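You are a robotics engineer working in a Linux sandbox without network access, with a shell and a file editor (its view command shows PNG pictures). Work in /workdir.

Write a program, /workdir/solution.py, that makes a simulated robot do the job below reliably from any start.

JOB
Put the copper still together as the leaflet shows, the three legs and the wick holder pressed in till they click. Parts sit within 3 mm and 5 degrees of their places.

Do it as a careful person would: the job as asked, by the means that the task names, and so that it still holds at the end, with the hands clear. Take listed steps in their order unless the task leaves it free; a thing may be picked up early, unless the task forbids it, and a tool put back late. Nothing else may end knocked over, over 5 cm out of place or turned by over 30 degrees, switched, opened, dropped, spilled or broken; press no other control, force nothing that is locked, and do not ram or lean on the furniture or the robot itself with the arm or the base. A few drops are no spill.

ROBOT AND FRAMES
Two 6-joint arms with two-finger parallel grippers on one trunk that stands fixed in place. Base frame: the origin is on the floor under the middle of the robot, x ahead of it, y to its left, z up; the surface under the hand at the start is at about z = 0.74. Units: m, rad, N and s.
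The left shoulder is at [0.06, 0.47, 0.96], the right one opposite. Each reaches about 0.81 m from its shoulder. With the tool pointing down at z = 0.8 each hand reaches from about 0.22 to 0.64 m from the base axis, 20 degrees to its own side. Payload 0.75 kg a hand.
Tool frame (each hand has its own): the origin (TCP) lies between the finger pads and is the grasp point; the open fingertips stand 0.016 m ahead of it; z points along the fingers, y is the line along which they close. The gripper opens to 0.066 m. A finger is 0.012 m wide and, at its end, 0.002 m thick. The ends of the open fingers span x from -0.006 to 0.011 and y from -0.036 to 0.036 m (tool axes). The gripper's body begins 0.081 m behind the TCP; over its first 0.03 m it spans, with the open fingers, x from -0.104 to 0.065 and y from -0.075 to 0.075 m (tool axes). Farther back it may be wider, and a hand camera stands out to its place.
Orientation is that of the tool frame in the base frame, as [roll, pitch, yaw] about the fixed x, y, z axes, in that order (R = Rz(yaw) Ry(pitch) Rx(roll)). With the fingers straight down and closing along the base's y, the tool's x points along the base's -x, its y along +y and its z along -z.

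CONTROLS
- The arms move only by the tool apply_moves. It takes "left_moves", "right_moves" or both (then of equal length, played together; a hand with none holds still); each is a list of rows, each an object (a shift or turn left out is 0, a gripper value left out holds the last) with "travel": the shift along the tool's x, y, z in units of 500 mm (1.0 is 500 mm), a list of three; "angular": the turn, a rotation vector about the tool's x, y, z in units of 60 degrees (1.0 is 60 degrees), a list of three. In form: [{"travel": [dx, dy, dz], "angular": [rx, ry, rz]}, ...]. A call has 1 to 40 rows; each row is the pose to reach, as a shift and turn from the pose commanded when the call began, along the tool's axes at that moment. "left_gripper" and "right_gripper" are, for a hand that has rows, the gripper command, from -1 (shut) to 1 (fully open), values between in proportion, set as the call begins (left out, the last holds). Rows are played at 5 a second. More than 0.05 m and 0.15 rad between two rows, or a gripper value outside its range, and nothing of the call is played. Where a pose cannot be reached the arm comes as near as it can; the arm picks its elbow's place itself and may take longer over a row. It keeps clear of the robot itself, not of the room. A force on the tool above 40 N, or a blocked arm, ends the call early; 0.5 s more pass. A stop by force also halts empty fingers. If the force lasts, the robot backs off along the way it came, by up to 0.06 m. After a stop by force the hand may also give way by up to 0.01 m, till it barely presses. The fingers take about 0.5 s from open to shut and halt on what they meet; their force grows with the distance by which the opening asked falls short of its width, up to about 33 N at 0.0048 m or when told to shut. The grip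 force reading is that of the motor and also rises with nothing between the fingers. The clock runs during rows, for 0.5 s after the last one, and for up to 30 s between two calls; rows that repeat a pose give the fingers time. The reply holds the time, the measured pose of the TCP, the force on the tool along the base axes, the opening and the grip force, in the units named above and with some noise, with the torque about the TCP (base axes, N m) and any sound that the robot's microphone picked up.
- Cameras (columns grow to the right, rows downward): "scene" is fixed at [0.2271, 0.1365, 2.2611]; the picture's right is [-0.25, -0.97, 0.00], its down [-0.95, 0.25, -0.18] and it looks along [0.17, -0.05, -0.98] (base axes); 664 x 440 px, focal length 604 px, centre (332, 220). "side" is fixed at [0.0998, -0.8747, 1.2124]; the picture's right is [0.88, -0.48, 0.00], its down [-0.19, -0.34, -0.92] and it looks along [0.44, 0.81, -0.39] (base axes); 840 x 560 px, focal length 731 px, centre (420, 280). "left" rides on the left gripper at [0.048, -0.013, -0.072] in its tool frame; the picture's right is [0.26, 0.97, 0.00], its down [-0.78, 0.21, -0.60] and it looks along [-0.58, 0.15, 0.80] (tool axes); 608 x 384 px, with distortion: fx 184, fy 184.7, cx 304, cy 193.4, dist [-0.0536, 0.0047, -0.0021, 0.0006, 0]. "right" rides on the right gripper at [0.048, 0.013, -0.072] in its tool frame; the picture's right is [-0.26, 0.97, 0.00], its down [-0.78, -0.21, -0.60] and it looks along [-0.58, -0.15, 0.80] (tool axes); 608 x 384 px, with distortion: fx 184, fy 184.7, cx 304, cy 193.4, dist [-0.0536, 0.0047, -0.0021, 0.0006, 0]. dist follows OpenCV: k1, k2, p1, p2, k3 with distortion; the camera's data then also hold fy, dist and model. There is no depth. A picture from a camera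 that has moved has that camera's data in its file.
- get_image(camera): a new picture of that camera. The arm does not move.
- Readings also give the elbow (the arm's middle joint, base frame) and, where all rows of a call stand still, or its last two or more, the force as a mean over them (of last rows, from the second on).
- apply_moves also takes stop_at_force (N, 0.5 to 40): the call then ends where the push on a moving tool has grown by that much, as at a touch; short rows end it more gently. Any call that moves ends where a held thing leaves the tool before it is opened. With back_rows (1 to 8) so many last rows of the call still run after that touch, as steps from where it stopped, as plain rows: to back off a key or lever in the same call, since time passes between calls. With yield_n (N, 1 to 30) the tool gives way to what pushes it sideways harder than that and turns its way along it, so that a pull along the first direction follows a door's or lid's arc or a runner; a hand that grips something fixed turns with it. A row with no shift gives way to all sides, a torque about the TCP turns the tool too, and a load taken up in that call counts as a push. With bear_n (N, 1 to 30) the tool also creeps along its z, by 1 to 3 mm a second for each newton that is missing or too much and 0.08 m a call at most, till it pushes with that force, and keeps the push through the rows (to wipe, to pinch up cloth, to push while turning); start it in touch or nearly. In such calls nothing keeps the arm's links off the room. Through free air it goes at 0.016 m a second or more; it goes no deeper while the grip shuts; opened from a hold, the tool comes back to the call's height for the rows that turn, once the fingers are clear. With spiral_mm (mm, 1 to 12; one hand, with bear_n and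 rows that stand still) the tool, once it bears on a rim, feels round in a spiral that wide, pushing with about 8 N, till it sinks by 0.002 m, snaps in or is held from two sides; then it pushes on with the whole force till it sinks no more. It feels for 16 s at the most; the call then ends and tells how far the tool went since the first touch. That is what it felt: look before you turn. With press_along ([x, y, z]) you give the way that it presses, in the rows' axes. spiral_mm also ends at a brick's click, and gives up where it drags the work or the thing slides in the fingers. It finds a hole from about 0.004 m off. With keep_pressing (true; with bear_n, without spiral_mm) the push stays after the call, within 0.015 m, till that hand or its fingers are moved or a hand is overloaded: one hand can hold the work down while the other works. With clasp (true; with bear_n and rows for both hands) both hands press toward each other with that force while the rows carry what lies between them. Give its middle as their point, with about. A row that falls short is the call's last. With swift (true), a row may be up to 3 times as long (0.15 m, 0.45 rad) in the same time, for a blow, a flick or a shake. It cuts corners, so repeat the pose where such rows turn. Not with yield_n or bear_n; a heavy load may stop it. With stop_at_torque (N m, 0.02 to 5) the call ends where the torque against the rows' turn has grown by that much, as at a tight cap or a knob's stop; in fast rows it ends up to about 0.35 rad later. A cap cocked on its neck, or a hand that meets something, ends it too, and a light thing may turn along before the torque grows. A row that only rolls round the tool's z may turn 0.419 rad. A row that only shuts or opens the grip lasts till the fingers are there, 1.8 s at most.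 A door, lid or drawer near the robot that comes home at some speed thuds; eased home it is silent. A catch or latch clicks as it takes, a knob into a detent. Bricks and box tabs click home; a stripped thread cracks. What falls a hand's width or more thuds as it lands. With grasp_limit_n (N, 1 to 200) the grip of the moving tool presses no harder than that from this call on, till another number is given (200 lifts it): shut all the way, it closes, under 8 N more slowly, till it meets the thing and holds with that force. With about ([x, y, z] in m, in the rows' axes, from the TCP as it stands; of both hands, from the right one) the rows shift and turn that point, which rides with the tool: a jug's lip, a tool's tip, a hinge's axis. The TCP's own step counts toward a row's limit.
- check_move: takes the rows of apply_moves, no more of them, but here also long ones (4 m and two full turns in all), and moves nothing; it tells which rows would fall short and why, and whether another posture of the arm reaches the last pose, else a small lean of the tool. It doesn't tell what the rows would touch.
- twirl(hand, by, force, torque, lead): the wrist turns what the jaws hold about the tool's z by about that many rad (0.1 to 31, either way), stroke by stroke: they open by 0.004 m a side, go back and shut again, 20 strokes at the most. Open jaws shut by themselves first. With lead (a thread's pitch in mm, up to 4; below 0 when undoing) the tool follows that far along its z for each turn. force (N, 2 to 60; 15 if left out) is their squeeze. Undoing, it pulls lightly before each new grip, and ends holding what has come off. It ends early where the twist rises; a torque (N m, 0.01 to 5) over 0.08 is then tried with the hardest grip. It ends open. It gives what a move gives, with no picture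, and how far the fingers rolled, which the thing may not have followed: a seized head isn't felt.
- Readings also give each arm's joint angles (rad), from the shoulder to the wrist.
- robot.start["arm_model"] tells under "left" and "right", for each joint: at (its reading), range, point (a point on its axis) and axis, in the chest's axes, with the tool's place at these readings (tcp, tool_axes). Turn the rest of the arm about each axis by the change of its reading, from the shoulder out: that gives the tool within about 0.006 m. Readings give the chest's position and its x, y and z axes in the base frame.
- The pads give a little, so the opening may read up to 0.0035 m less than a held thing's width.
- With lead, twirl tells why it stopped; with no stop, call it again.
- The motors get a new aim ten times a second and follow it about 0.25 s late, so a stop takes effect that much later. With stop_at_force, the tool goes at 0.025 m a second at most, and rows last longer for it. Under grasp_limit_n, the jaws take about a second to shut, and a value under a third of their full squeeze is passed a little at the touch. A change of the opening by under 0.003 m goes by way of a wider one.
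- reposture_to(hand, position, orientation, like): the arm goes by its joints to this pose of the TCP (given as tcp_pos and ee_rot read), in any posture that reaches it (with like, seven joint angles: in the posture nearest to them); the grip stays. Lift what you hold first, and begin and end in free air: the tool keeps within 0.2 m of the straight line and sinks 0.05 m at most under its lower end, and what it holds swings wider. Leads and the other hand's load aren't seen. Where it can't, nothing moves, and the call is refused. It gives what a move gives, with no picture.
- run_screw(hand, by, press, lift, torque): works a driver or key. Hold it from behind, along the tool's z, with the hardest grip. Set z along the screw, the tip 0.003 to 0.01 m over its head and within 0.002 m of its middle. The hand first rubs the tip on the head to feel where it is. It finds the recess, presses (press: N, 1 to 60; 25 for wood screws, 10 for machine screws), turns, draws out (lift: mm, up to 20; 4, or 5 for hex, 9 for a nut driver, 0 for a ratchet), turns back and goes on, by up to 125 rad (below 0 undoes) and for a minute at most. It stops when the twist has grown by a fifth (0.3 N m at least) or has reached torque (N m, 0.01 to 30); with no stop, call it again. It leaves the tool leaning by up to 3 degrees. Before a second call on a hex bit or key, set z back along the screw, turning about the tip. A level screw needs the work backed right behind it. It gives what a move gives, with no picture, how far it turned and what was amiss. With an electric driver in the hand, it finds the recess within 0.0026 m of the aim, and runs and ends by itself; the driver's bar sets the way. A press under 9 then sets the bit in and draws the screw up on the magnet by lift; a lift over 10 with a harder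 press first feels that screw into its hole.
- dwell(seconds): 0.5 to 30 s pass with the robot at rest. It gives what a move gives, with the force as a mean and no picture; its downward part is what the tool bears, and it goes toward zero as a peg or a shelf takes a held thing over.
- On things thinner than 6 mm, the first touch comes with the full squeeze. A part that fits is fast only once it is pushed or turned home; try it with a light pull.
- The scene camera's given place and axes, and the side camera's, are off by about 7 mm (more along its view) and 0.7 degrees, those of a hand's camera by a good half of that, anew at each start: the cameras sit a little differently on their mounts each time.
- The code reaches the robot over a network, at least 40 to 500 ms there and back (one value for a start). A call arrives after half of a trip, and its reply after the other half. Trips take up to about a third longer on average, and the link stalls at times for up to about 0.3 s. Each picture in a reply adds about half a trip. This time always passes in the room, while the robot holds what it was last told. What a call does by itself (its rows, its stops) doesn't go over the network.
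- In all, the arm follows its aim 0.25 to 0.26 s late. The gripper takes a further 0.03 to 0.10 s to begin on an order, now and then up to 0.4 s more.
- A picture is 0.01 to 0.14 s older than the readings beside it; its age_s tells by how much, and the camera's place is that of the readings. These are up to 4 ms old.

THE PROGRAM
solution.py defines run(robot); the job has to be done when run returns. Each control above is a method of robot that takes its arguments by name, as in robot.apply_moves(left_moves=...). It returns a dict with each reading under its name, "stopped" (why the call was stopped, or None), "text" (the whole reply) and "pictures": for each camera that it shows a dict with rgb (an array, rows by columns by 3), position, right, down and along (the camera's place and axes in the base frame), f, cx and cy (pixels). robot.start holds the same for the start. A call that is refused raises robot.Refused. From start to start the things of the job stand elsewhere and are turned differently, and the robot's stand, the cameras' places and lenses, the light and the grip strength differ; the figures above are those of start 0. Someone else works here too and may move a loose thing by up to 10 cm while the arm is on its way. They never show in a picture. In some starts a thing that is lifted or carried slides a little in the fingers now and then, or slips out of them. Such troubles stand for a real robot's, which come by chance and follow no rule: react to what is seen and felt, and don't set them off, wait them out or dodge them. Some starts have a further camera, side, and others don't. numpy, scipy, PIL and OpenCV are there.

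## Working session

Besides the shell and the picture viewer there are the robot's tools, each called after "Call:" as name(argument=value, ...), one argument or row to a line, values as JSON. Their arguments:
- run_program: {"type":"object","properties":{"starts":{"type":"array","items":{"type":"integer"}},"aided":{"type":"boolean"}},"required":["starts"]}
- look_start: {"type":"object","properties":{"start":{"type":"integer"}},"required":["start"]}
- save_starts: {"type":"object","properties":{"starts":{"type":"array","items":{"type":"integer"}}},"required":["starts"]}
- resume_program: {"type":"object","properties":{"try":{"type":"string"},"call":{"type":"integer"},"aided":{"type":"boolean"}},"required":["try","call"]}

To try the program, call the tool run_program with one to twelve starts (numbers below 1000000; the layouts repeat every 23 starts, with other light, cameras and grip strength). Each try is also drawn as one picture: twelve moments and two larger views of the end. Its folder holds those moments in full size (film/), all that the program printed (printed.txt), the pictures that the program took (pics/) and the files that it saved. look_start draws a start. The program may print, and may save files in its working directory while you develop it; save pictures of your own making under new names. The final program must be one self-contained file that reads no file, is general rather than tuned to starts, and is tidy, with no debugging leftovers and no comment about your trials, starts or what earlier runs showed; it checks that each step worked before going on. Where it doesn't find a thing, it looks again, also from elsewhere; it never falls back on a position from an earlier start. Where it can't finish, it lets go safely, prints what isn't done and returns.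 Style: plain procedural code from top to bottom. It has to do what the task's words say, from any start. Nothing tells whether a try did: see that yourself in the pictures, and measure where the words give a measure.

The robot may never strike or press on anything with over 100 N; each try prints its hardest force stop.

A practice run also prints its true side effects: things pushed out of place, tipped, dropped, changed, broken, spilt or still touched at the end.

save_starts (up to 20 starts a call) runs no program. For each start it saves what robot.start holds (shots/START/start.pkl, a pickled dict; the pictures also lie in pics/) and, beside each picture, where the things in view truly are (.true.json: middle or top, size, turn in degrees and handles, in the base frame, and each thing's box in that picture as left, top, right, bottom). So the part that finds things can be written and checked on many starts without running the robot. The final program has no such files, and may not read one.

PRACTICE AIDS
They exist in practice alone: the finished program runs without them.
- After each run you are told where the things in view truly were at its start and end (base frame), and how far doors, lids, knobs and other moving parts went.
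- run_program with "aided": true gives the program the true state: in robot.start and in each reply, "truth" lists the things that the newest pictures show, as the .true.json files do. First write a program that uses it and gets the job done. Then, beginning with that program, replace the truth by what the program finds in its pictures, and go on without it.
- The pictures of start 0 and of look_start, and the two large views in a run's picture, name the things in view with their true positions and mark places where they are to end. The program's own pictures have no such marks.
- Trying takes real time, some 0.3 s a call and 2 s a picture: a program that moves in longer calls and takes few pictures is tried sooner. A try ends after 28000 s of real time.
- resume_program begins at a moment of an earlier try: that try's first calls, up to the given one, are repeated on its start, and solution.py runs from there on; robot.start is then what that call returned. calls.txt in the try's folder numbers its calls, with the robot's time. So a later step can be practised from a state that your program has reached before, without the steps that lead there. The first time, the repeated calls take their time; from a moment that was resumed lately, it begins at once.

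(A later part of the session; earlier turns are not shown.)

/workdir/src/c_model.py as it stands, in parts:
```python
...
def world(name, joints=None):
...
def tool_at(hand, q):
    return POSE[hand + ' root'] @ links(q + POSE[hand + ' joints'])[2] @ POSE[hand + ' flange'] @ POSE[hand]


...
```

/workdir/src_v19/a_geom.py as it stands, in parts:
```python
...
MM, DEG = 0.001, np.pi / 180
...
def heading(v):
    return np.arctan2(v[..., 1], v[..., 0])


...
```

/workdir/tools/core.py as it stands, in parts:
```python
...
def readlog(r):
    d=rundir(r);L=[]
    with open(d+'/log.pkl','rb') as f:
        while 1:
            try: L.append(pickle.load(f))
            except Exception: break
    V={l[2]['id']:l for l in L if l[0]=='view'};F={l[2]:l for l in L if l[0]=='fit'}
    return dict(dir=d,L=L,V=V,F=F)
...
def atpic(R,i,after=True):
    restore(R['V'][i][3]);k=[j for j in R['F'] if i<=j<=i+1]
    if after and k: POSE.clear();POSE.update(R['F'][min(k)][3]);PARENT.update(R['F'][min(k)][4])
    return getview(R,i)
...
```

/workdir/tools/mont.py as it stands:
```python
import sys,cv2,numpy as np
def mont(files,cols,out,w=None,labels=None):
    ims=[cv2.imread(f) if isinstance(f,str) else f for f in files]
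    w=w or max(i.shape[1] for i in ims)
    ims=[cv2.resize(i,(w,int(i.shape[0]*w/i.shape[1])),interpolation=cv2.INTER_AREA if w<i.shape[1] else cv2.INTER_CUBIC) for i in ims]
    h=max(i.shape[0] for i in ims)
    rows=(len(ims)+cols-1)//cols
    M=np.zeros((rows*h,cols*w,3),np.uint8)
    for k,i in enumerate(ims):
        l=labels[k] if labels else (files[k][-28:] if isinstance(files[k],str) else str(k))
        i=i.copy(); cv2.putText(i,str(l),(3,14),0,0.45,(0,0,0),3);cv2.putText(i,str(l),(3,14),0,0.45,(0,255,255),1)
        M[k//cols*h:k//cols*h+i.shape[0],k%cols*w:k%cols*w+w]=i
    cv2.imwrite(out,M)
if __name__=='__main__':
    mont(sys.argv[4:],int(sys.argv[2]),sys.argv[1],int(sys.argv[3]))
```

View /workdir/runs/021_start89/film.png

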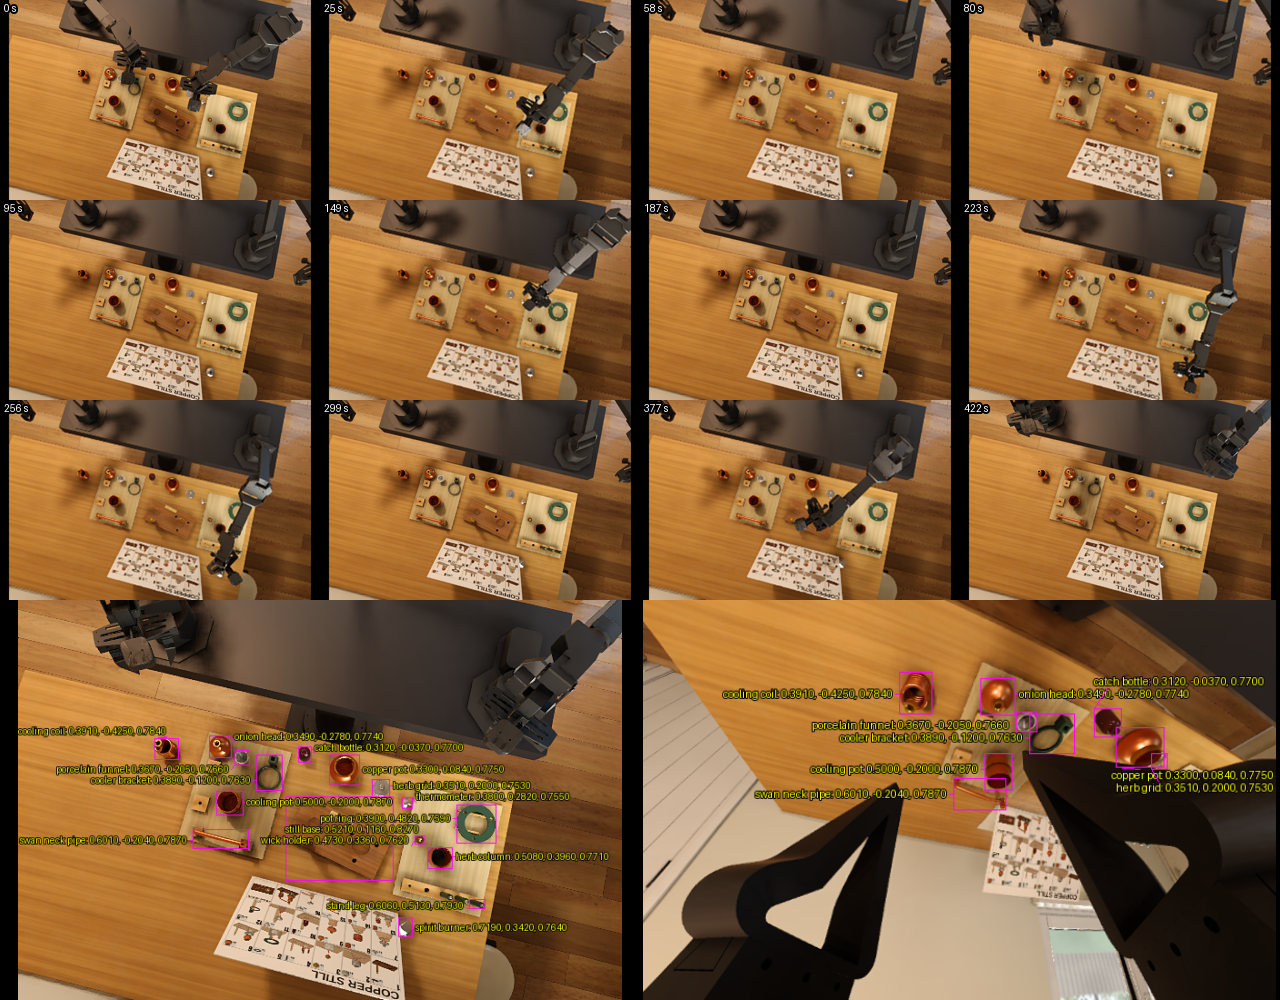

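```bash
cd /workdir; cat tools/core.py; cat tools/v.py; python3 tools/v.py 021_start89:burner 54 55 56 38 39 30 2>&1 | tail -3
```

```text
import sys,pickle,json,glob,time,os
sys.path[:0]=['/workdir/tools']
import ctypes;_c=ctypes.CDLL(None);_c.mallopt(-3,1<<25);_c.mallopt(-1,1<<28)
from geo import pics,load
from mont import mont
for f in sorted(glob.glob('/workdir/src/[a-h]_*.py')): exec(compile(open(f).read(),f,'exec'))
np.set_printoptions(precision=2,suppress=True,linewidth=170)
from scipy.spatial.transform import Rotation
FULL={'still base':'base','spirit burner':'burner','pot ring':'ring','copper pot':'pot','herb grid':'grid','herb column':'column','onion head':'onion head','catch bottle':'bottle','porcelain funnel':'funnel','cooler bracket':'bracket','cooling pot':'cooling pot','cooling coil':'coil','swan neck pipe':'pipe','thermometer':'thermometer','wick holder':'wick holder','stand leg':'first leg'}
def true_pose(t):
    n=FULL[t['name']];T=frame(t['centre'],rot(Z*np.radians(t['yaw'])))
    return T@frame([0,-0.0135 if n=='bracket' else 0,-t['size'][2]/2])
def drawn(view,names=None,scale=1,gamma=0.8,bodies=None,box=None):
    v=posed(view);B=bodies or scenery(v);names=[n for n in (names or things()) if n in B and (n not in SOLIDS or in_sight(v,B,n))]
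    im=(255*(v['rgb'][...,::-1]/255)**gamma).astype(np.uint8);o=np.zeros(2)
    if box is not None:
        c,size=box;u=project(v,c);r=max(12,size/2/np.linalg.norm(c-v['T'][:3,3])*v['f'][0]/max(0.5,unit(c-v['T'][:3,3])@v['T'][:3,2]));n=scale;s=n/(2*r);f=-1 if v['T'][2,1]>0 else 1
        M=np.array([[s*f,0,n/2-s*f*u[0]],[0,s*f,n/2-s*f*u[1]]]);sz=(n,n)
    else: M=np.array([[scale,0,(scale-1)/2],[0,scale,(scale-1)/2]],float);sz=tuple((v['size']*scale).astype(int))
    im=cv2.warpAffine(im,M,sz,flags=cv2.INTER_CUBIC)
    if names:
        for u in edges_in(v,B,names,3)[1]@M[:,:2].T+M[:,2]: cv2.circle(im,(int(u[0]*16),int(u[1]*16)),14,(255,60,0),-1,cv2.LINE_AA,4)
    return im
MOUNT={'left':frame([.0483,-.0128,-.0727],rot([-.5437,-.4187,1.2642])),'right':frame([.0482,.0129,-.0724],rot([-.4481,-.5824,1.7593]))}
def boot(r):
    POSE.clear();PARENT.clear();SLOT.clear();COV[:]=0
    for h in HANDS:
        enter(h+' root',SHOULDER[h],(5,2,1.5),(0.3,0.6,0.1));enter(h+' joints',np.zeros(6),(12,8,8),(1.8,1.5,2.2),h+' root')
        enter(h+' flange',EYE,1,0.4,h+' joints');enter(h,EYE,0.35,0.08,h+' flange');enter(h+' eye',MOUNT[h],(3,3,4.5),0.3,h)
    setr(r)
def setr(r):
    for h in HANDS:
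        JOINTS[h]=joints_for(inv(SHOULDER[h])@frame(r[h+'_tcp_pos'],Rotation.from_euler('xyz',r[h+'_ee_rot']).as_matrix()));OPENING[h]=r[h+'_opening']
def logview(p):
    setr(p['r'])
    if p['cam'] in HANDS: JOINTS[p['cam']]=joints_for(inv(SHOULDER[p['cam']])@camera_pose(p)@inv(MOUNT[p['cam']]))
    return make_view(p['cam'],p)
def sd(name,rel=None,point=None):
    B=basis(name)-basis(rel);c=centre(name) if point is None and name in SOLIDS else (world(name)[:3,3] if point is None else point)
    B=adjoint(frame(-c))@B;return np.sqrt(np.diag(B@COV@B.T))*([1000]*3+[57.3]*3)
def short(d): return ' '.join(f"{k[:7]}:{v:.2f}" for k,v in d.items())
def trace(*a): print(*a)
def rundir(r): return sorted(glob.glob(f'/workdir/runs/{r}' if '_' in r else f'/workdir/runs/*_start{r}'))[-1]
def readlog(r):
    d=rundir(r);L=[]
    with open(d+'/log.pkl','rb') as f:
        while 1:
            try: L.append(pickle.load(f))
            except Exception: break
    V={l[2]['id']:l for l in L if l[0]=='view'};F={l[2]:l for l in L if l[0]=='fit'}
    return dict(dir=d,L=L,V=V,F=F)
def restore(st):
    for k in ('POSE','PARENT','SLOT','JOINTS','OPENING','AIM','BIAS','MISSES'): globals()[k].clear();globals()[k].update(st.get(k,{}))
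    n=len(st['COV']);COV[:]=0;COV[:n,:n]=st['COV']
def getview(R,i): return dict(R['V'][i][2],rgb=np.ascontiguousarray(cv2.imread(f"{R['dir']}/v{i:03d}.png")[...,::-1]))
def atpic(R,i,after=True):
    restore(R['V'][i][3]);k=[j for j in R['F'] if i<=j<=i+1]
    if after and k: POSE.clear();POSE.update(R['F'][min(k)][3]);PARENT.update(R['F'][min(k)][4])
    return getview(R,i)
def atstep(r,name,k=0):
    R=readlog(r);l=[l for l in R['L'] if l[0]=='step' and l[2]==name][k];restore(l[3]);DONE.clear();DONE.update(l[3].get('DONE',()));return R,l
# v.py RUN[:name[:size_mm]] pics...  (a-b ranges; negative = before fit)
from core import *
a=sys.argv[1].split(':');R=readlog(a[0]);ims=[];lab=[]
ids=[j for x in sys.argv[2:] for j in (range(int(x.split('-')[0]),int(x.split('-')[1])+1) if '-' in x[1:] else [int(x)])]
for i in ids:
    v=atpic(R,abs(i),i>0);lab.append(f"{i} {v['eye'][0]}")
    ims.append(drawn(v) if len(a)<2 else drawn(v,scale=400,box=(centre(a[1]),float(a[2] if len(a)>2 else 130)*MM)))
mont(ims,(3 if len(ims)>4 else 2) if len(a)<2 else 4,'v/a.png',608 if len(a)<2 else 400,lab)
    T = POSE[name]
        ~~~~^^^^^^
KeyError: 'burner'
```

```bash
cd /workdir; sed -n '290,420p' runs/021_start87/trace.txt | cut -c1-200 | grep -v "no room"
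```

```text
[506 p220 947s] check 0.55 0.48 0.48 [  0.3  -0.5  33.4 -11.   -8.3   5.6]
[507 p220 950s] down [-0.4  0.3 30.7  4.7  8.2 -2.8] [  2.  -14.7   0.1   1.2   2.4  -5.7] [15.9, 10.7, 0.6]
[508 p220 951s] down [-0.4  0.3 30.5  5.   7.8 -1.6] [ 0.5 32.3 -2.1 -0.4  0.3 -5.4] [-15.2, -10.2, 2.4]
[509 p220 953s] down [-0.7  0.3 30.5  3.2  6.9 -3.8] [ -0.1  30.9   4.3   5.   -4.9 -13.9] [-8.0, -5.5, 4.2]
[511 p222 953s] check 0.56 0.5 0.5 [-0.6  0.2 30.7  1.6  0.3 -5.8]
[512 p222 956s] push 5 [7.8, 6.0, 3.8] [ -2.8  28.9   9.6   7.    7.9 -18. ]
[514 p224 956s] check 0.51 0.48 0.48 [  0.8  -0.7  20.2  23.5 -11.    2.9]
[517 p226 958s] check 0.53 0.5 0.5 [ 0.2 -0.2 21.1  3.   6.1 -1.2]
[518 p226 961s] down [-0.8 -0.3 13.3  1.3  6.8 -1.1] [-2.  28.8  1.5 -1.4 -0.1 -3.8] [-2.2, -0.2, 1.9]
[519 p226 962s] down [-0.7 -0.6  8.7 -4.   3.7 -1.5] [-1.4 25.1  7.4 -1.3 -9.3 -8.5] [-7.3, -3.9, 1.9]
[520 p226 964s] down [-1.  -0.1  6.8  0.4  6.1 -0.8] [-1.4 27.9 11.1  2.2 -9.7 -7.8] [-1.9, -0.2, 2.7]
[521 p226 965s] down [-1.   0.1  4.5  2.2  5.5  0.9] [-1.2 27.5 10.  -1.6 -7.7 -2.8] [-1.6, 0.3, 4.7]
[522 p226 966s] down [-0.5 -0.1  1.4  1.1  5.3 -0.1] [-0.5 28.3  4.5 -6.2 -4.  -0.5] [-0.3, -0.5, 3.5]
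[523 p226 968s] down [-0.8 -0.   1.4  2.2  2.4 -3.2] [ -1.4  27.5   0.1   6.4  -1.8 -10.7] [-3.8, -1.7, 1.5]
[524 p226 969s] down [-0.9  0.5  0.8  6.5  4.8  3.4] [-2.  25.8  4.  -5.1  2.   6.5] [3.2, 3.4, 7.2]
[526 p228 969s] check 0.53 0.45 0.45 [-0.1  0.1  0.7  4.6  9.9  1.1]
[531 p230 975s] check 0.65 0.43 0.43 [-0.3  0.7 -0.2 15.3  8.5  2. ]
[531 p230 975s] PLACED bracket 0.82 0.57 1.0 [ 79.7  -3.3 140.4] [ 79.7  -3.3 140.4]
[531 p230 975s] STEP cooling pot
[531 p230 975s] plan cooling pot right -3.89 False
[534 p231 982s] pick cooling pot 0.63 [39.4 -1.1 34.3  5.3  0.6 -5.2]
[536 p232 985s] pick cooling pot 0.6 [18.3 -2.  16.1  9.1 -2.4 -2.1]
[538 p233 987s] pick cooling pot 0.63 [ 1.3 -0.8  0.2 -1.   1.   0.6]
[540 p233 990s] shut 57.6 30.1
[542 p234 993s] lifted 57.6 0.63 [-0.4  0.   0.1  5.1  4.8 -5.5]
[544 p234 1001s] REPLY ['stopped in row 5 (right hand): the force on the tool passed its limit at 40 N (the readings are from after the stop); the commanded pose is now the measured one']
[545 p234 1009s] REPLY ['stopped in row 6 (right hand): the arm was blocked; the commanded pose is now the measured one']
[546 p234 1016s] REPLY ['stopped in row 6 (right hand): the force on the tool passed its limit at 40 N (the readings are from after the stop); the commanded pose is now the measured one']
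[547 p234 1023s] REPLY ['stopped in row 6 (right hand): the force on the tool passed its limit at 40 N (the readings are from after the stop); the commanded pose is now the measured one']
[548 p234 1029s] REPLY ['stopped in row 6 (right hand): the force on the tool passed its limit at 40 N (the readings are from after the stop); the commanded pose is now the measured one']
[549 p234 1032s] REPLY ['stopped in row 6 (right hand): the arm was blocked; the commanded pose is now the measured one']
[550 p234 1035s] REPLY ['stopped in row 6 (right hand): the arm was blocked; the commanded pose is now the measured one']
[551 p234 1037s] REPLY ['stopped in row 4 (right hand): the force on the tool passed its limit at 40 N (the readings are from after the stop); the commanded pose is now the measured one']
[552 p234 1040s] REPLY ['stopped in row 5 (right hand): the arm was blocked; the commanded pose is now the measured one']
[553 p234 1043s] REPLY ['stopped in row 6 (right hand): the arm was blocked; the commanded pose is now the measured one']
[554 p234 1045s] REPLY ['stopped in row 6 (right hand): the arm was blocked; the commanded pose is now the measured one']
[555 p234 1048s] REPLY ['stopped in row 5 (right hand): the force on the tool passed its limit at 40 N (the readings are from after the stop); the commanded pose is now the measured one']
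[556 p234 1051s] REPLY ['stopped in row 5 (right hand): the force on the tool passed its limit at 40 N (the readings are from after the stop); the commanded pose is now the measured one']
[557 p234 1054s] REPLY ['stopped in row 5 (right hand): the force on the tool passed its limit at 40 N (the readings are from after the stop); the commanded pose is now the measured one']
[558 p234 1060s] REPLY ['stopped in row 5 (right hand): the force on the tool passed its limit at 40 N (the readings are from after the stop); the commanded pose is now the measured one']
[559 p234 1062s] REPLY ['stopped in row 5 (right hand): the force on the tool passed its limit at 40 N (the readings are from after the stop); the commanded pose is now the measured one']
[567 p237 1084s] down [-3.7 -2.3  0.1 -3.2  3.  -0. ] [ 1.5 22.1  7.8 -0.2 -5.3  4.6] [1.4, 2.6, 0.6]
[568 p237 1085s] down [-2.3 -1.2 -0.6 -4.   6.8 -0. ] [ -1.9  26.3   3.6   0.7 -12.1   8.5] [-4.3, -7.1, 4.9]
[569 p237 1086s] down [-2.  -1.3 -0.6 -4.   6.8 -0. ] [-1.8 26.9 -3.1 10.8 -6.1 -4.1] [-4.2, -7.7, 2.6]
[573 p238 1091s] STEP cooling pot
[573 p238 1091s] plan cooling pot right -2.71 False
[575 p239 1094s] pick cooling pot 0.66 [-29.2   0.1  38.9  -4.4   8.9   3.5]
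[577 p240 1098s] pick cooling pot 0.65 [-15.6   0.8  21.   -3.1  -2.2   5.2]
[579 p241 1100s] pick cooling pot 0.61 [-0.5 -1.9  0.9  3.8 -5.3  4.7]
[581 p242 1102s] pick cooling pot 0.61 [ 0.  -1.2 -0.1  0.5 -5.7  3.8]
[583 p242 1105s] shut 57.6 30.2
[585 p243 1107s] lifted 57.6 0.59 [-0.3 -0.1  0.5  4.8 14.2 -5.1]
[589 p245 1120s] wider bracket 0.54 0.54 -1.07
[589 p245 1120s] check 0.64 0.54 0.49 [ 1.2  0.2 63.6  0.8 -6.8  0. ]
[592 p247 1126s] check 0.64 0.5 0.48 [ 2.   1.6 54.6  5.1 -6.1  0. ]
[595 p249 1128s] check 0.64 0.51 0.47 [ 2.5  1.2 52.7  4.7 -8.9  0. ]
[598 p251 1131s] check 0.63 0.5 0.46 [-0.8  1.  51.4  2.   5.  -0. ]
[599 p251 1134s] down [ 0.6  2.1 48.7  5.4 -1.8 -0. ] [ -2.1 -10.5  19.5 -14.1 -13.2  12. ] [6.4, 7.5, -1.2]
[600 p251 1135s] down [ 0.4  1.  42.5 -1.5 -3.5  0. ] [-3.6  2.   5.5 -1.3 -1.1  4.1] [7.2, 7.3, 0.5]
[601 p251 1137s] down [ 0.4  1.2 36.3 -2.   0.6 -0. ] [ -4.2  18.1  16.6  -0.3 -11.5   4.7] [2.3, 2.5, 1.5]
[602 p251 1138s] down [-0.2  1.2 24.8 -0.5  2.5 -0. ] [-4.2 17.7 11.6 -2.9 -9.4  2.6] [-3.6, -3.2, -0.5]
[603 p251 1140s] down [-0.4  1.1 13.7 -0.5  2.5  0. ] [-3.9 20.6 10.  -3.9 -9.1  4. ] [2.3, 2.7, 0.4]
[604 p251 1141s] down [ 0.1  1.   7.8 -0.6  0.5  0. ] [-3.8 21.1 12.1 -3.4 -9.8  4. ] [1.8, 1.4, 1.0]
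[605 p251 1143s] down [-0.   0.6  0.4 -1.9  2.5 -0. ] [-3.4 18.8 12.4 -3.8 -9.9  5.5] [2.1, 3.1, 1.5]
[607 p253 1143s] check 0.56 0.58 0.45 [ 0.2 -0.4  0.  -1.  -0.4 -0. ]
[612 p255 1149s] check 0.54 0.53 0.46 [ 0.3 -0.  -0.5  2.6 -4.7 -0. ]
[612 p255 1149s] PLACED cooling pot 0.27 -0.52 0.31 [ 79.2  -3.1 103.9] [ -0.1   0.2 -36.8]
[612 p255 1149s] STEP coil
[612 p255 1149s] plan coil right -3.45 False
[615 p256 1159s] pick coil 0.48 [42.  -3.8 33.3 11.4 -7.9 -8.2]
[617 p257 1162s] wider coil 0.37 0.4 1.89
[617 p257 1162s] pick coil 0.37 [19.6 -1.2 12.1  3.   0.7  2.4]
[619 p258 1165s] wider coil 0.34 0.45 6.1
[619 p258 1165s] pick coil 0.45 [ 0.9 -0.5 -2.3  0.6  1.6  0.6]
[621 p259 1168s] pick coil 0.42 [-0.  -0.3 -0.   1.4  1.1  1.7]
[623 p259 1171s] shut 18.3 29.9
[625 p260 1174s] lifted 18.3 0.38 [  0.3  -0.1  -0.1   3.5 -16.9  -5.1]
[629 p262 1183s] check 0.41 0.52 0.47 [ 0.7 -1.4 84.7  2.7  9.8  0. ]
[632 p264 1187s] check 0.37 0.52 0.47 [-1.2 -1.3 67.9 11.1  9.3 -0. ]
[635 p266 1189s] wider coil 0.35 0.34 -0.52
[635 p266 1189s] check 0.35 0.52 0.47 [-1.1 -0.7 63.9  6.3 14.   0. ]
[636 p266 1194s] down [ 0.5  0.6 59.   3.8 -3.7 -0. ] [ -0.  -21.   11.6  -9.7 -12.   10.9] [12.7, 10.9, -0.4]
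[637 p266 1196s] down [ 0.1 -0.5 51.3 -5.7 -2.7  0. ] [ 1.4 26.7  4.3 -2.8 -1.4  3.7] [0.6, 0.9, 3.3]
[638 p266 1197s] down [ 0.4 -0.5 44.  -5.6 -2.7  0. ] [-0.1 26.3  6.1  0.  -2.8  1.4] [1.0, 1.2, 2.2]
[639 p266 1199s] down [ 0.2  0.2 36.1 -5.6 -2.8  0. ] [-1.4 29.4 -1.6  1.7  1.8 -0.4] [2.3, 2.6, 2.8]
[640 p266 1200s] down [ 0.5  0.2 27.8 -6.1 -3.9  0. ] [-1.3 29.2 -3.1 -4.8  4.8  6.7] [1.7, 1.9, 1.8]
[641 p266 1202s] down [-0.1  0.  20.2 -5.5 -3.   0. ] [-1.8 29.8 -1.4  3.4  1.2 -3.4] [1.1, 2.2, 1.4]
[642 p266 1204s] down [-0.3  0.1 12.7 -5.4 -3.1 -0. ] [ 0.7 30.4 -2.2 -2.3  1.4  2.9] [-1.2, 0.2, 2.6]
[643 p266 1205s] down [  0.9  -1.4  12.5 -13.9  -8.6   0. ] [ 0.8 32.7 -9.5  0.3  8.4 -0.3] [-3.6, -1.6, 2.8]
[644 p266 1207s] down [ 1.1 -0.1 10.3 -7.7 -5.5 -0. ] [-1.4 30.2 -9.8  4.6  9.3 -5.5] [-4.5, -3.3, -0.3]
[645 p266 1208s] down [ 0.4 -0.   6.6 -3.  -3.4 -0. ] [-1.3 27.3 -3.4 -5.5  0.   5. ] [-1.6, -1.5, 1.6]
[646 p266 1210s] down [ 0.6 -1.   4.3 -8.7 -3.1 -0. ] [-0.1 27.8  4.7 -4.1 -0.2  5.7] [-0.1, 1.0, 2.8]
[647 p266 1211s] down [ 0.5 -0.   1.  -6.6 -2.7  0. ] [-2.2 28.5 -2.8  5.4  5.9 -4. ] [1.6, 2.1, 1.6]
[648 p266 1212s] down [ 0.2  0.1  0.6 -6.2 -1.3  0. ] [ -2.7  28.5 -11.9   5.6   9.6  -3.5] [-9.1, -7.1, 0.8]
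[649 p266 1213s] down [ 0.2  0.2  0.6 -4.1 -0.9 -0. ] [-2.5 27.6 -9.2  5.2  5.7 -4.1] [-8.2, -6.7, -1.0]
[651 p268 1213s] wider coil 0.34 0.37 2.12
[651 p268 1213s] check 0.34 0.52 0.45 [ 0.7 -1.1  0.8 -5.9 -9.1 -0. ]
[656 p270 1221s] check 0.42 0.53 0.45 [  2.8  -1.    0.2 -22.9 -30.1   0. ]
[656 p270 1221s] PLACED coil 2.96 0.16 2.17 [ 76.8  -2.2 118.5] [ 1.9  2.3 14.6]
[656 p270 1221s] STEP pipe
[656 p270 1221s] plan pipe right -5.39 False
[659 p271 1232s] pick pipe 0.66 [-44.5  -7.   28.9   8.   -5.9   2.8]
[661 p272 1235s] pick pipe 0.68 [-20.7   1.1  14.   -2.3  -4.7  -4.9]
[663 p273 1237s] pick pipe 0.72 [ 0.6  1.7 -0.3 -5.5  2.  -5.8]
[665 p274 1239s] pick pipe 0.72 [ 0.1 -0.5 -0.1  3.8 -0.7 -4.4]
[667 p274 1242s] shut 10.9 30.0
[669 p275 1244s] wider pipe 0.59 0.59 0.23
[669 p275 1244s] lifted 10.9 0.59 [-0.4  0.1  0.1 14.3  3.9  5.8]
[674 p277 1260s] wider pipe 0.49 0.49 -0.21
[674 p277 1260s] check 0.49 0.36 0.53 [ -3.2  -0.5  29.2 -10.8 -12.9  -0.2]
```

```bash
cd /workdir; cat > tools/x1.py <<'EOF'
from core import *
R=readlog('021_start87')
atpic(R,234)
print('leaflet',world('leaflet')[:3,3],heading(world('leaflet')[:3,0])/DEG)
for l in R['L']:
    if l[0]=='call' and 541<=l[1]<=561:
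        g=l[4];print(l[1],[k for k in l[3]],len(list(l[3].values())[0]),g['right_tcp_pos'],g['right_ee_rot'],g['right_wrist_force'],g['right_joint angles'],g['right_elbow'],g['left_tcp_pos'], g['stopped'] and g['stopped'][:20])
    if l[0]=='follow' and 543<=l[1]<=546:
        print('follow',l[2],l[3]);print(np.c_[l[5],tool_at(l[2],l[5])[:,:3,3]][:12])
EOF
cd tools; python3 x1.py; cd ..; python3 tools/v.py 021_start87 232 233 234 235
```

```text
leaflet [0.7  0.1  0.74] -90.2827353789414
541 ['right_moves'] 9 [0.6978, -0.1629, 0.8509] [3.115, 0.805, 3.117] [1.9, 1.3, -6.7] [0.553, 1.042, 0.0, 0.766, -0.611, 0.703, 0.909] [0.3056, -0.3175, 1.0599] [0.4779, 0.0695, 0.9827] None
543 ['left_moves'] 17 [0.6987, -0.1625, 0.8547] [3.11, 0.81, 3.114] [5.2, 2.7, -7.1] [0.553, 1.038, 0.0, 0.763, -0.611, 0.703, 0.909] [0.3093, -0.3182, 1.0567] [0.2659, 0.3554, 1.0921] None
follow left [-0.92  0.35  1.68  1.24  0.5  -0.75]
[[-0.9   0.29  1.7   1.16  0.56 -0.71  0.49  0.1   1.  ]
 [-0.87  0.23  1.72  1.09  0.62 -0.66  0.49  0.13  1.01]
 [-0.84  0.17  1.75  1.01  0.67 -0.61  0.48  0.16  1.03]
 [-0.81  0.11  1.77  0.92  0.73 -0.56  0.48  0.19  1.04]
 [-0.78  0.04  1.8   0.84  0.79 -0.51  0.47  0.22  1.05]
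 [-0.76 -0.02  1.82  0.75  0.86 -0.46  0.45  0.24  1.05]
 [-0.72 -0.09  1.85  0.66  0.92 -0.4   0.44  0.27  1.06]
 [-0.69 -0.16  1.88  0.57  0.99 -0.35  0.42  0.29  1.07]
 [-0.66 -0.23  1.91  0.48  1.05 -0.29  0.4   0.31  1.07]
 [-0.63 -0.3   1.93  0.39  1.12 -0.24  0.37  0.32  1.07]
 [-0.6  -0.37  1.96  0.3   1.18 -0.18  0.35  0.34  1.08]
 [-0.57 -0.43  1.98  0.22  1.24 -0.13  0.33  0.35  1.08]]
544 ['right_moves'] 20 [0.6994, -0.1624, 0.8613] [3.099, 0.82, 3.103] [6.2, 4.5, -0.7] [0.553, 1.026, 0.0, 0.77, -0.616, 0.7, 0.92] [0.3039, -0.321, 1.0615] [0.2655, 0.3555, 1.0912] stopped in row 5 (ri
follow right [ 0.55  1.04  0.76 -0.61  0.7   0.91]
[[ 0.55  1.01  0.76 -0.61  0.7   0.91  0.7  -0.16  0.87]
 [ 0.55  0.99  0.76 -0.61  0.7   0.91  0.7  -0.16  0.89]
 [ 0.55  0.96  0.76 -0.61  0.7   0.91  0.7  -0.16  0.91]
 [ 0.55  0.92  0.76 -0.61  0.7   0.91  0.7  -0.16  0.94]
 [ 0.55  0.88  0.76 -0.61  0.7   0.91  0.7  -0.16  0.97]
 [ 0.55  0.83  0.76 -0.61  0.7   0.91  0.7  -0.16  1.  ]
 [ 0.57  0.8   0.75 -0.58  0.71  0.86  0.69 -0.14  1.03]
 [ 0.6   0.77  0.75 -0.53  0.72  0.8   0.67 -0.12  1.04]
 [ 0.63  0.74  0.75 -0.49  0.73  0.73  0.66 -0.1   1.06]
 [ 0.66  0.72  0.75 -0.44  0.73  0.67  0.64 -0.08  1.07]
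 [ 0.69  0.72  0.75 -0.4   0.74  0.61  0.63 -0.06  1.07]
 [ 0.71  0.75  0.74 -0.36  0.75  0.55  0.62 -0.05  1.05]]
545 ['right_moves'] 29 [0.6993, -0.1627, 0.8656] [3.096, 0.822, 3.103] [2.4, 2.1, -2.3] [0.553, 1.018, 0.0, 0.775, -0.614, 0.698, 0.916] [0.3049, -0.3217, 1.0664] [0.2655, 0.3554, 1.0915] stopped in row 6 (ri
follow right [ 0.55  1.03  0.76 -0.62  0.7   0.92]
[[ 0.55  1.    0.76 -0.62  0.7   0.92  0.7  -0.16  0.88]
 [ 0.55  0.97  0.76 -0.62  0.7   0.92  0.7  -0.16  0.9 ]
 [ 0.55  0.94  0.76 -0.62  0.7   0.92  0.7  -0.16  0.93]
 [ 0.55  0.89  0.76 -0.62  0.7   0.92  0.7  -0.16  0.96]
 [ 0.55  0.85  0.76 -0.62  0.7   0.92  0.7  -0.16  0.99]
 [ 0.55  0.8   0.76 -0.62  0.7   0.92  0.7  -0.16  1.02]
 [ 0.55  0.75  0.76 -0.62  0.7   0.92  0.69 -0.16  1.06]
 [ 0.55  0.71  0.76 -0.62  0.7   0.92  0.69 -0.16  1.09]
 [ 0.58  0.67  0.77 -0.62  0.73  0.95  0.68 -0.15  1.11]
 [ 0.64  0.67  0.78 -0.64  0.79  1.02  0.65 -0.13  1.1 ]
 [ 0.69  0.66  0.79 -0.66  0.86  1.09  0.63 -0.11  1.09]
 [ 0.75  0.65  0.8  -0.68  0.92  1.16  0.61 -0.09  1.09]]
546 ['right_moves'] 36 [0.6996, -0.1636, 0.8701] [3.094, 0.825, 3.1] [1.3, 0.9, -2.5] [0.552, 1.009, 0.0, 0.775, -0.613, 0.703, 0.915] [0.3032, -0.3206, 1.0716] [0.2655, 0.3554, 1.0915] stopped in row 6 (ri
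follow right [ 0.55  1.02  0.77 -0.61  0.7   0.91]
[[ 0.55  0.99  0.77 -0.61  0.7   0.91  0.7  -0.16  0.89]
 [ 0.55  0.96  0.77 -0.61  0.7   0.91  0.7  -0.16  0.91]
 [ 0.55  0.92  0.77 -0.61  0.7   0.91  0.7  -0.16  0.93]
 [ 0.55  0.88  0.77 -0.61  0.7   0.91  0.7  -0.16  0.97]
 [ 0.55  0.83  0.77 -0.61  0.7   0.91  0.7  -0.16  1.  ]
 [ 0.55  0.78  0.77 -0.61  0.7   0.91  0.7  -0.16  1.04]
 [ 0.55  0.73  0.77 -0.61  0.7   0.91  0.69 -0.16  1.07]
 [ 0.55  0.69  0.77 -0.61  0.7   0.91  0.69 -0.16  1.1 ]
 [ 0.56  0.66  0.78 -0.56  0.73  0.96  0.68 -0.16  1.11]
 [ 0.57  0.65  0.79 -0.49  0.75  1.01  0.67 -0.15  1.1 ]
 [ 0.58  0.64  0.8  -0.43  0.78  1.06  0.66 -0.14  1.09]
 [ 0.59  0.64  0.81 -0.36  0.81  1.11  0.65 -0.14  1.08]]
547 ['right_moves'] 35 [0.7008, -0.164, 0.8776] [3.086, 0.832, 3.084] [6.2, 4.4, -0.9] [0.552, 1.0, 0.0, 0.771, -0.616, 0.709, 0.922] [0.3009, -0.3203, 1.0726] [0.2656, 0.3554, 1.0915] stopped in row 6 (ri
548 ['right_moves'] 40 [0.7002, -0.1651, 0.8814] [3.084, 0.834, 3.079] [1.8, 1.4, -2.3] [0.552, 0.991, 0.0, 0.777, -0.618, 0.714, 0.925] [0.3016, -0.3219, 1.0755] [0.2656, 0.3554, 1.0915] stopped in row 6 (ri
549 ['right_moves'] 33 [0.7014, -0.1648, 0.891] [3.075, 0.845, 3.072] [-0.7, -1.0, -1.7] [0.552, 0.981, 0.0, 0.773, -0.62, 0.717, 0.923] [0.2998, -0.3232, 1.0792] [0.2656, 0.3554, 1.0914] stopped in row 6 (ri
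550 ['right_moves'] 40 [0.701, -0.1644, 0.8973] [3.074, 0.846, 3.07] [-9.1, -4.5, -3.7] [0.552, 0.97, 0.0, 0.77, -0.611, 0.724, 0.915] [0.2997, -0.3245, 1.0803] [0.2656, 0.3554, 1.0914] stopped in row 6 (ri
551 ['right_moves'] 40 [0.701, -0.1651, 0.8999] [3.07, 0.846, 3.063] [7.0, 4.6, -0.3] [0.552, 0.967, 0.0, 0.768, -0.611, 0.731, 0.916] [0.2985, -0.3207, 1.0826] [0.2656, 0.3554, 1.0914] stopped in row 4 (ri
552 ['right_moves'] 40 [0.6999, -0.1661, 0.9018] [3.072, 0.844, 3.062] [-0.4, 1.1, -2.6] [0.552, 0.96, 0.0, 0.775, -0.609, 0.735, 0.916] [0.2965, -0.3246, 1.0819] [0.2656, 0.3554, 1.0914] stopped in row 5 (ri
553 ['right_moves'] 40 [0.7022, -0.1651, 0.9216] [3.049, 0.861, 3.04] [-7.0, -4.8, -2.4] [0.552, 0.944, 0.0, 0.747, -0.595, 0.752, 0.901] [0.2984, -0.3244, 1.0881] [0.2656, 0.3554, 1.0914] stopped in row 6 (ri
554 ['right_moves'] 36 [0.7019, -0.1657, 0.9265] [3.045, 0.862, 3.033] [-1.1, -1.2, -2.6] [0.552, 0.937, 0.0, 0.745, -0.597, 0.761, 0.904] [0.2949, -0.3231, 1.0909] [0.2656, 0.3554, 1.0914] stopped in row 6 (ri
555 ['right_moves'] 40 [0.7009, -0.1654, 0.9247] [3.037, 0.859, 3.03] [4.5, 2.2, -2.3] [0.552, 0.934, 0.0, 0.759, -0.593, 0.75, 0.908] [0.2963, -0.3258, 1.0904] [0.2656, 0.3554, 1.0913] stopped in row 5 (ri
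556 ['right_moves'] 25 [0.6989, -0.1642, 0.9266] [3.034, 0.857, 3.018] [4.8, 4.3, -0.5] [0.557, 0.927, 0.0, 0.763, -0.599, 0.759, 0.922] [0.2937, -0.3245, 1.09] [0.2656, 0.3554, 1.0913] stopped in row 5 (ri
557 ['right_moves'] 32 [0.6987, -0.1648, 0.931] [3.025, 0.859, 3.012] [7.8, 5.9, -0.5] [0.553, 0.92, 0.0, 0.764, -0.593, 0.759, 0.918] [0.2946, -0.3246, 1.0946] [0.2657, 0.3554, 1.0913] stopped in row 5 (ri
558 ['right_moves'] 39 [0.6982, -0.1656, 0.9347] [3.02, 0.859, 3.004] [4.4, 2.4, -2.0] [0.553, 0.911, 0.0, 0.768, -0.592, 0.763, 0.92] [0.2915, -0.3295, 1.097] [0.2657, 0.3554, 1.0913] stopped in row 5 (ri
559 ['right_moves'] 36 [0.696, -0.1654, 0.9393] [3.03, 0.86, 3.014] [-2.7, -2.0, -2.8] [0.557, 0.899, 0.0, 0.777, -0.593, 0.77, 0.915] [0.2924, -0.3276, 1.0996] [0.2657, 0.3554, 1.0913] stopped in row 5 (ri
560 ['right_moves'] 37 [0.4158, 0.0497, 0.8106] [-2.705, -0.56, -0.319] [-4.8, -10.5, 0.6] [1.101, 0.855, 0.0, 1.23, -0.771, 0.635, -1.311] [0.1809, -0.2335, 1.1122] [0.2657, 0.3554, 1.0912] None
```

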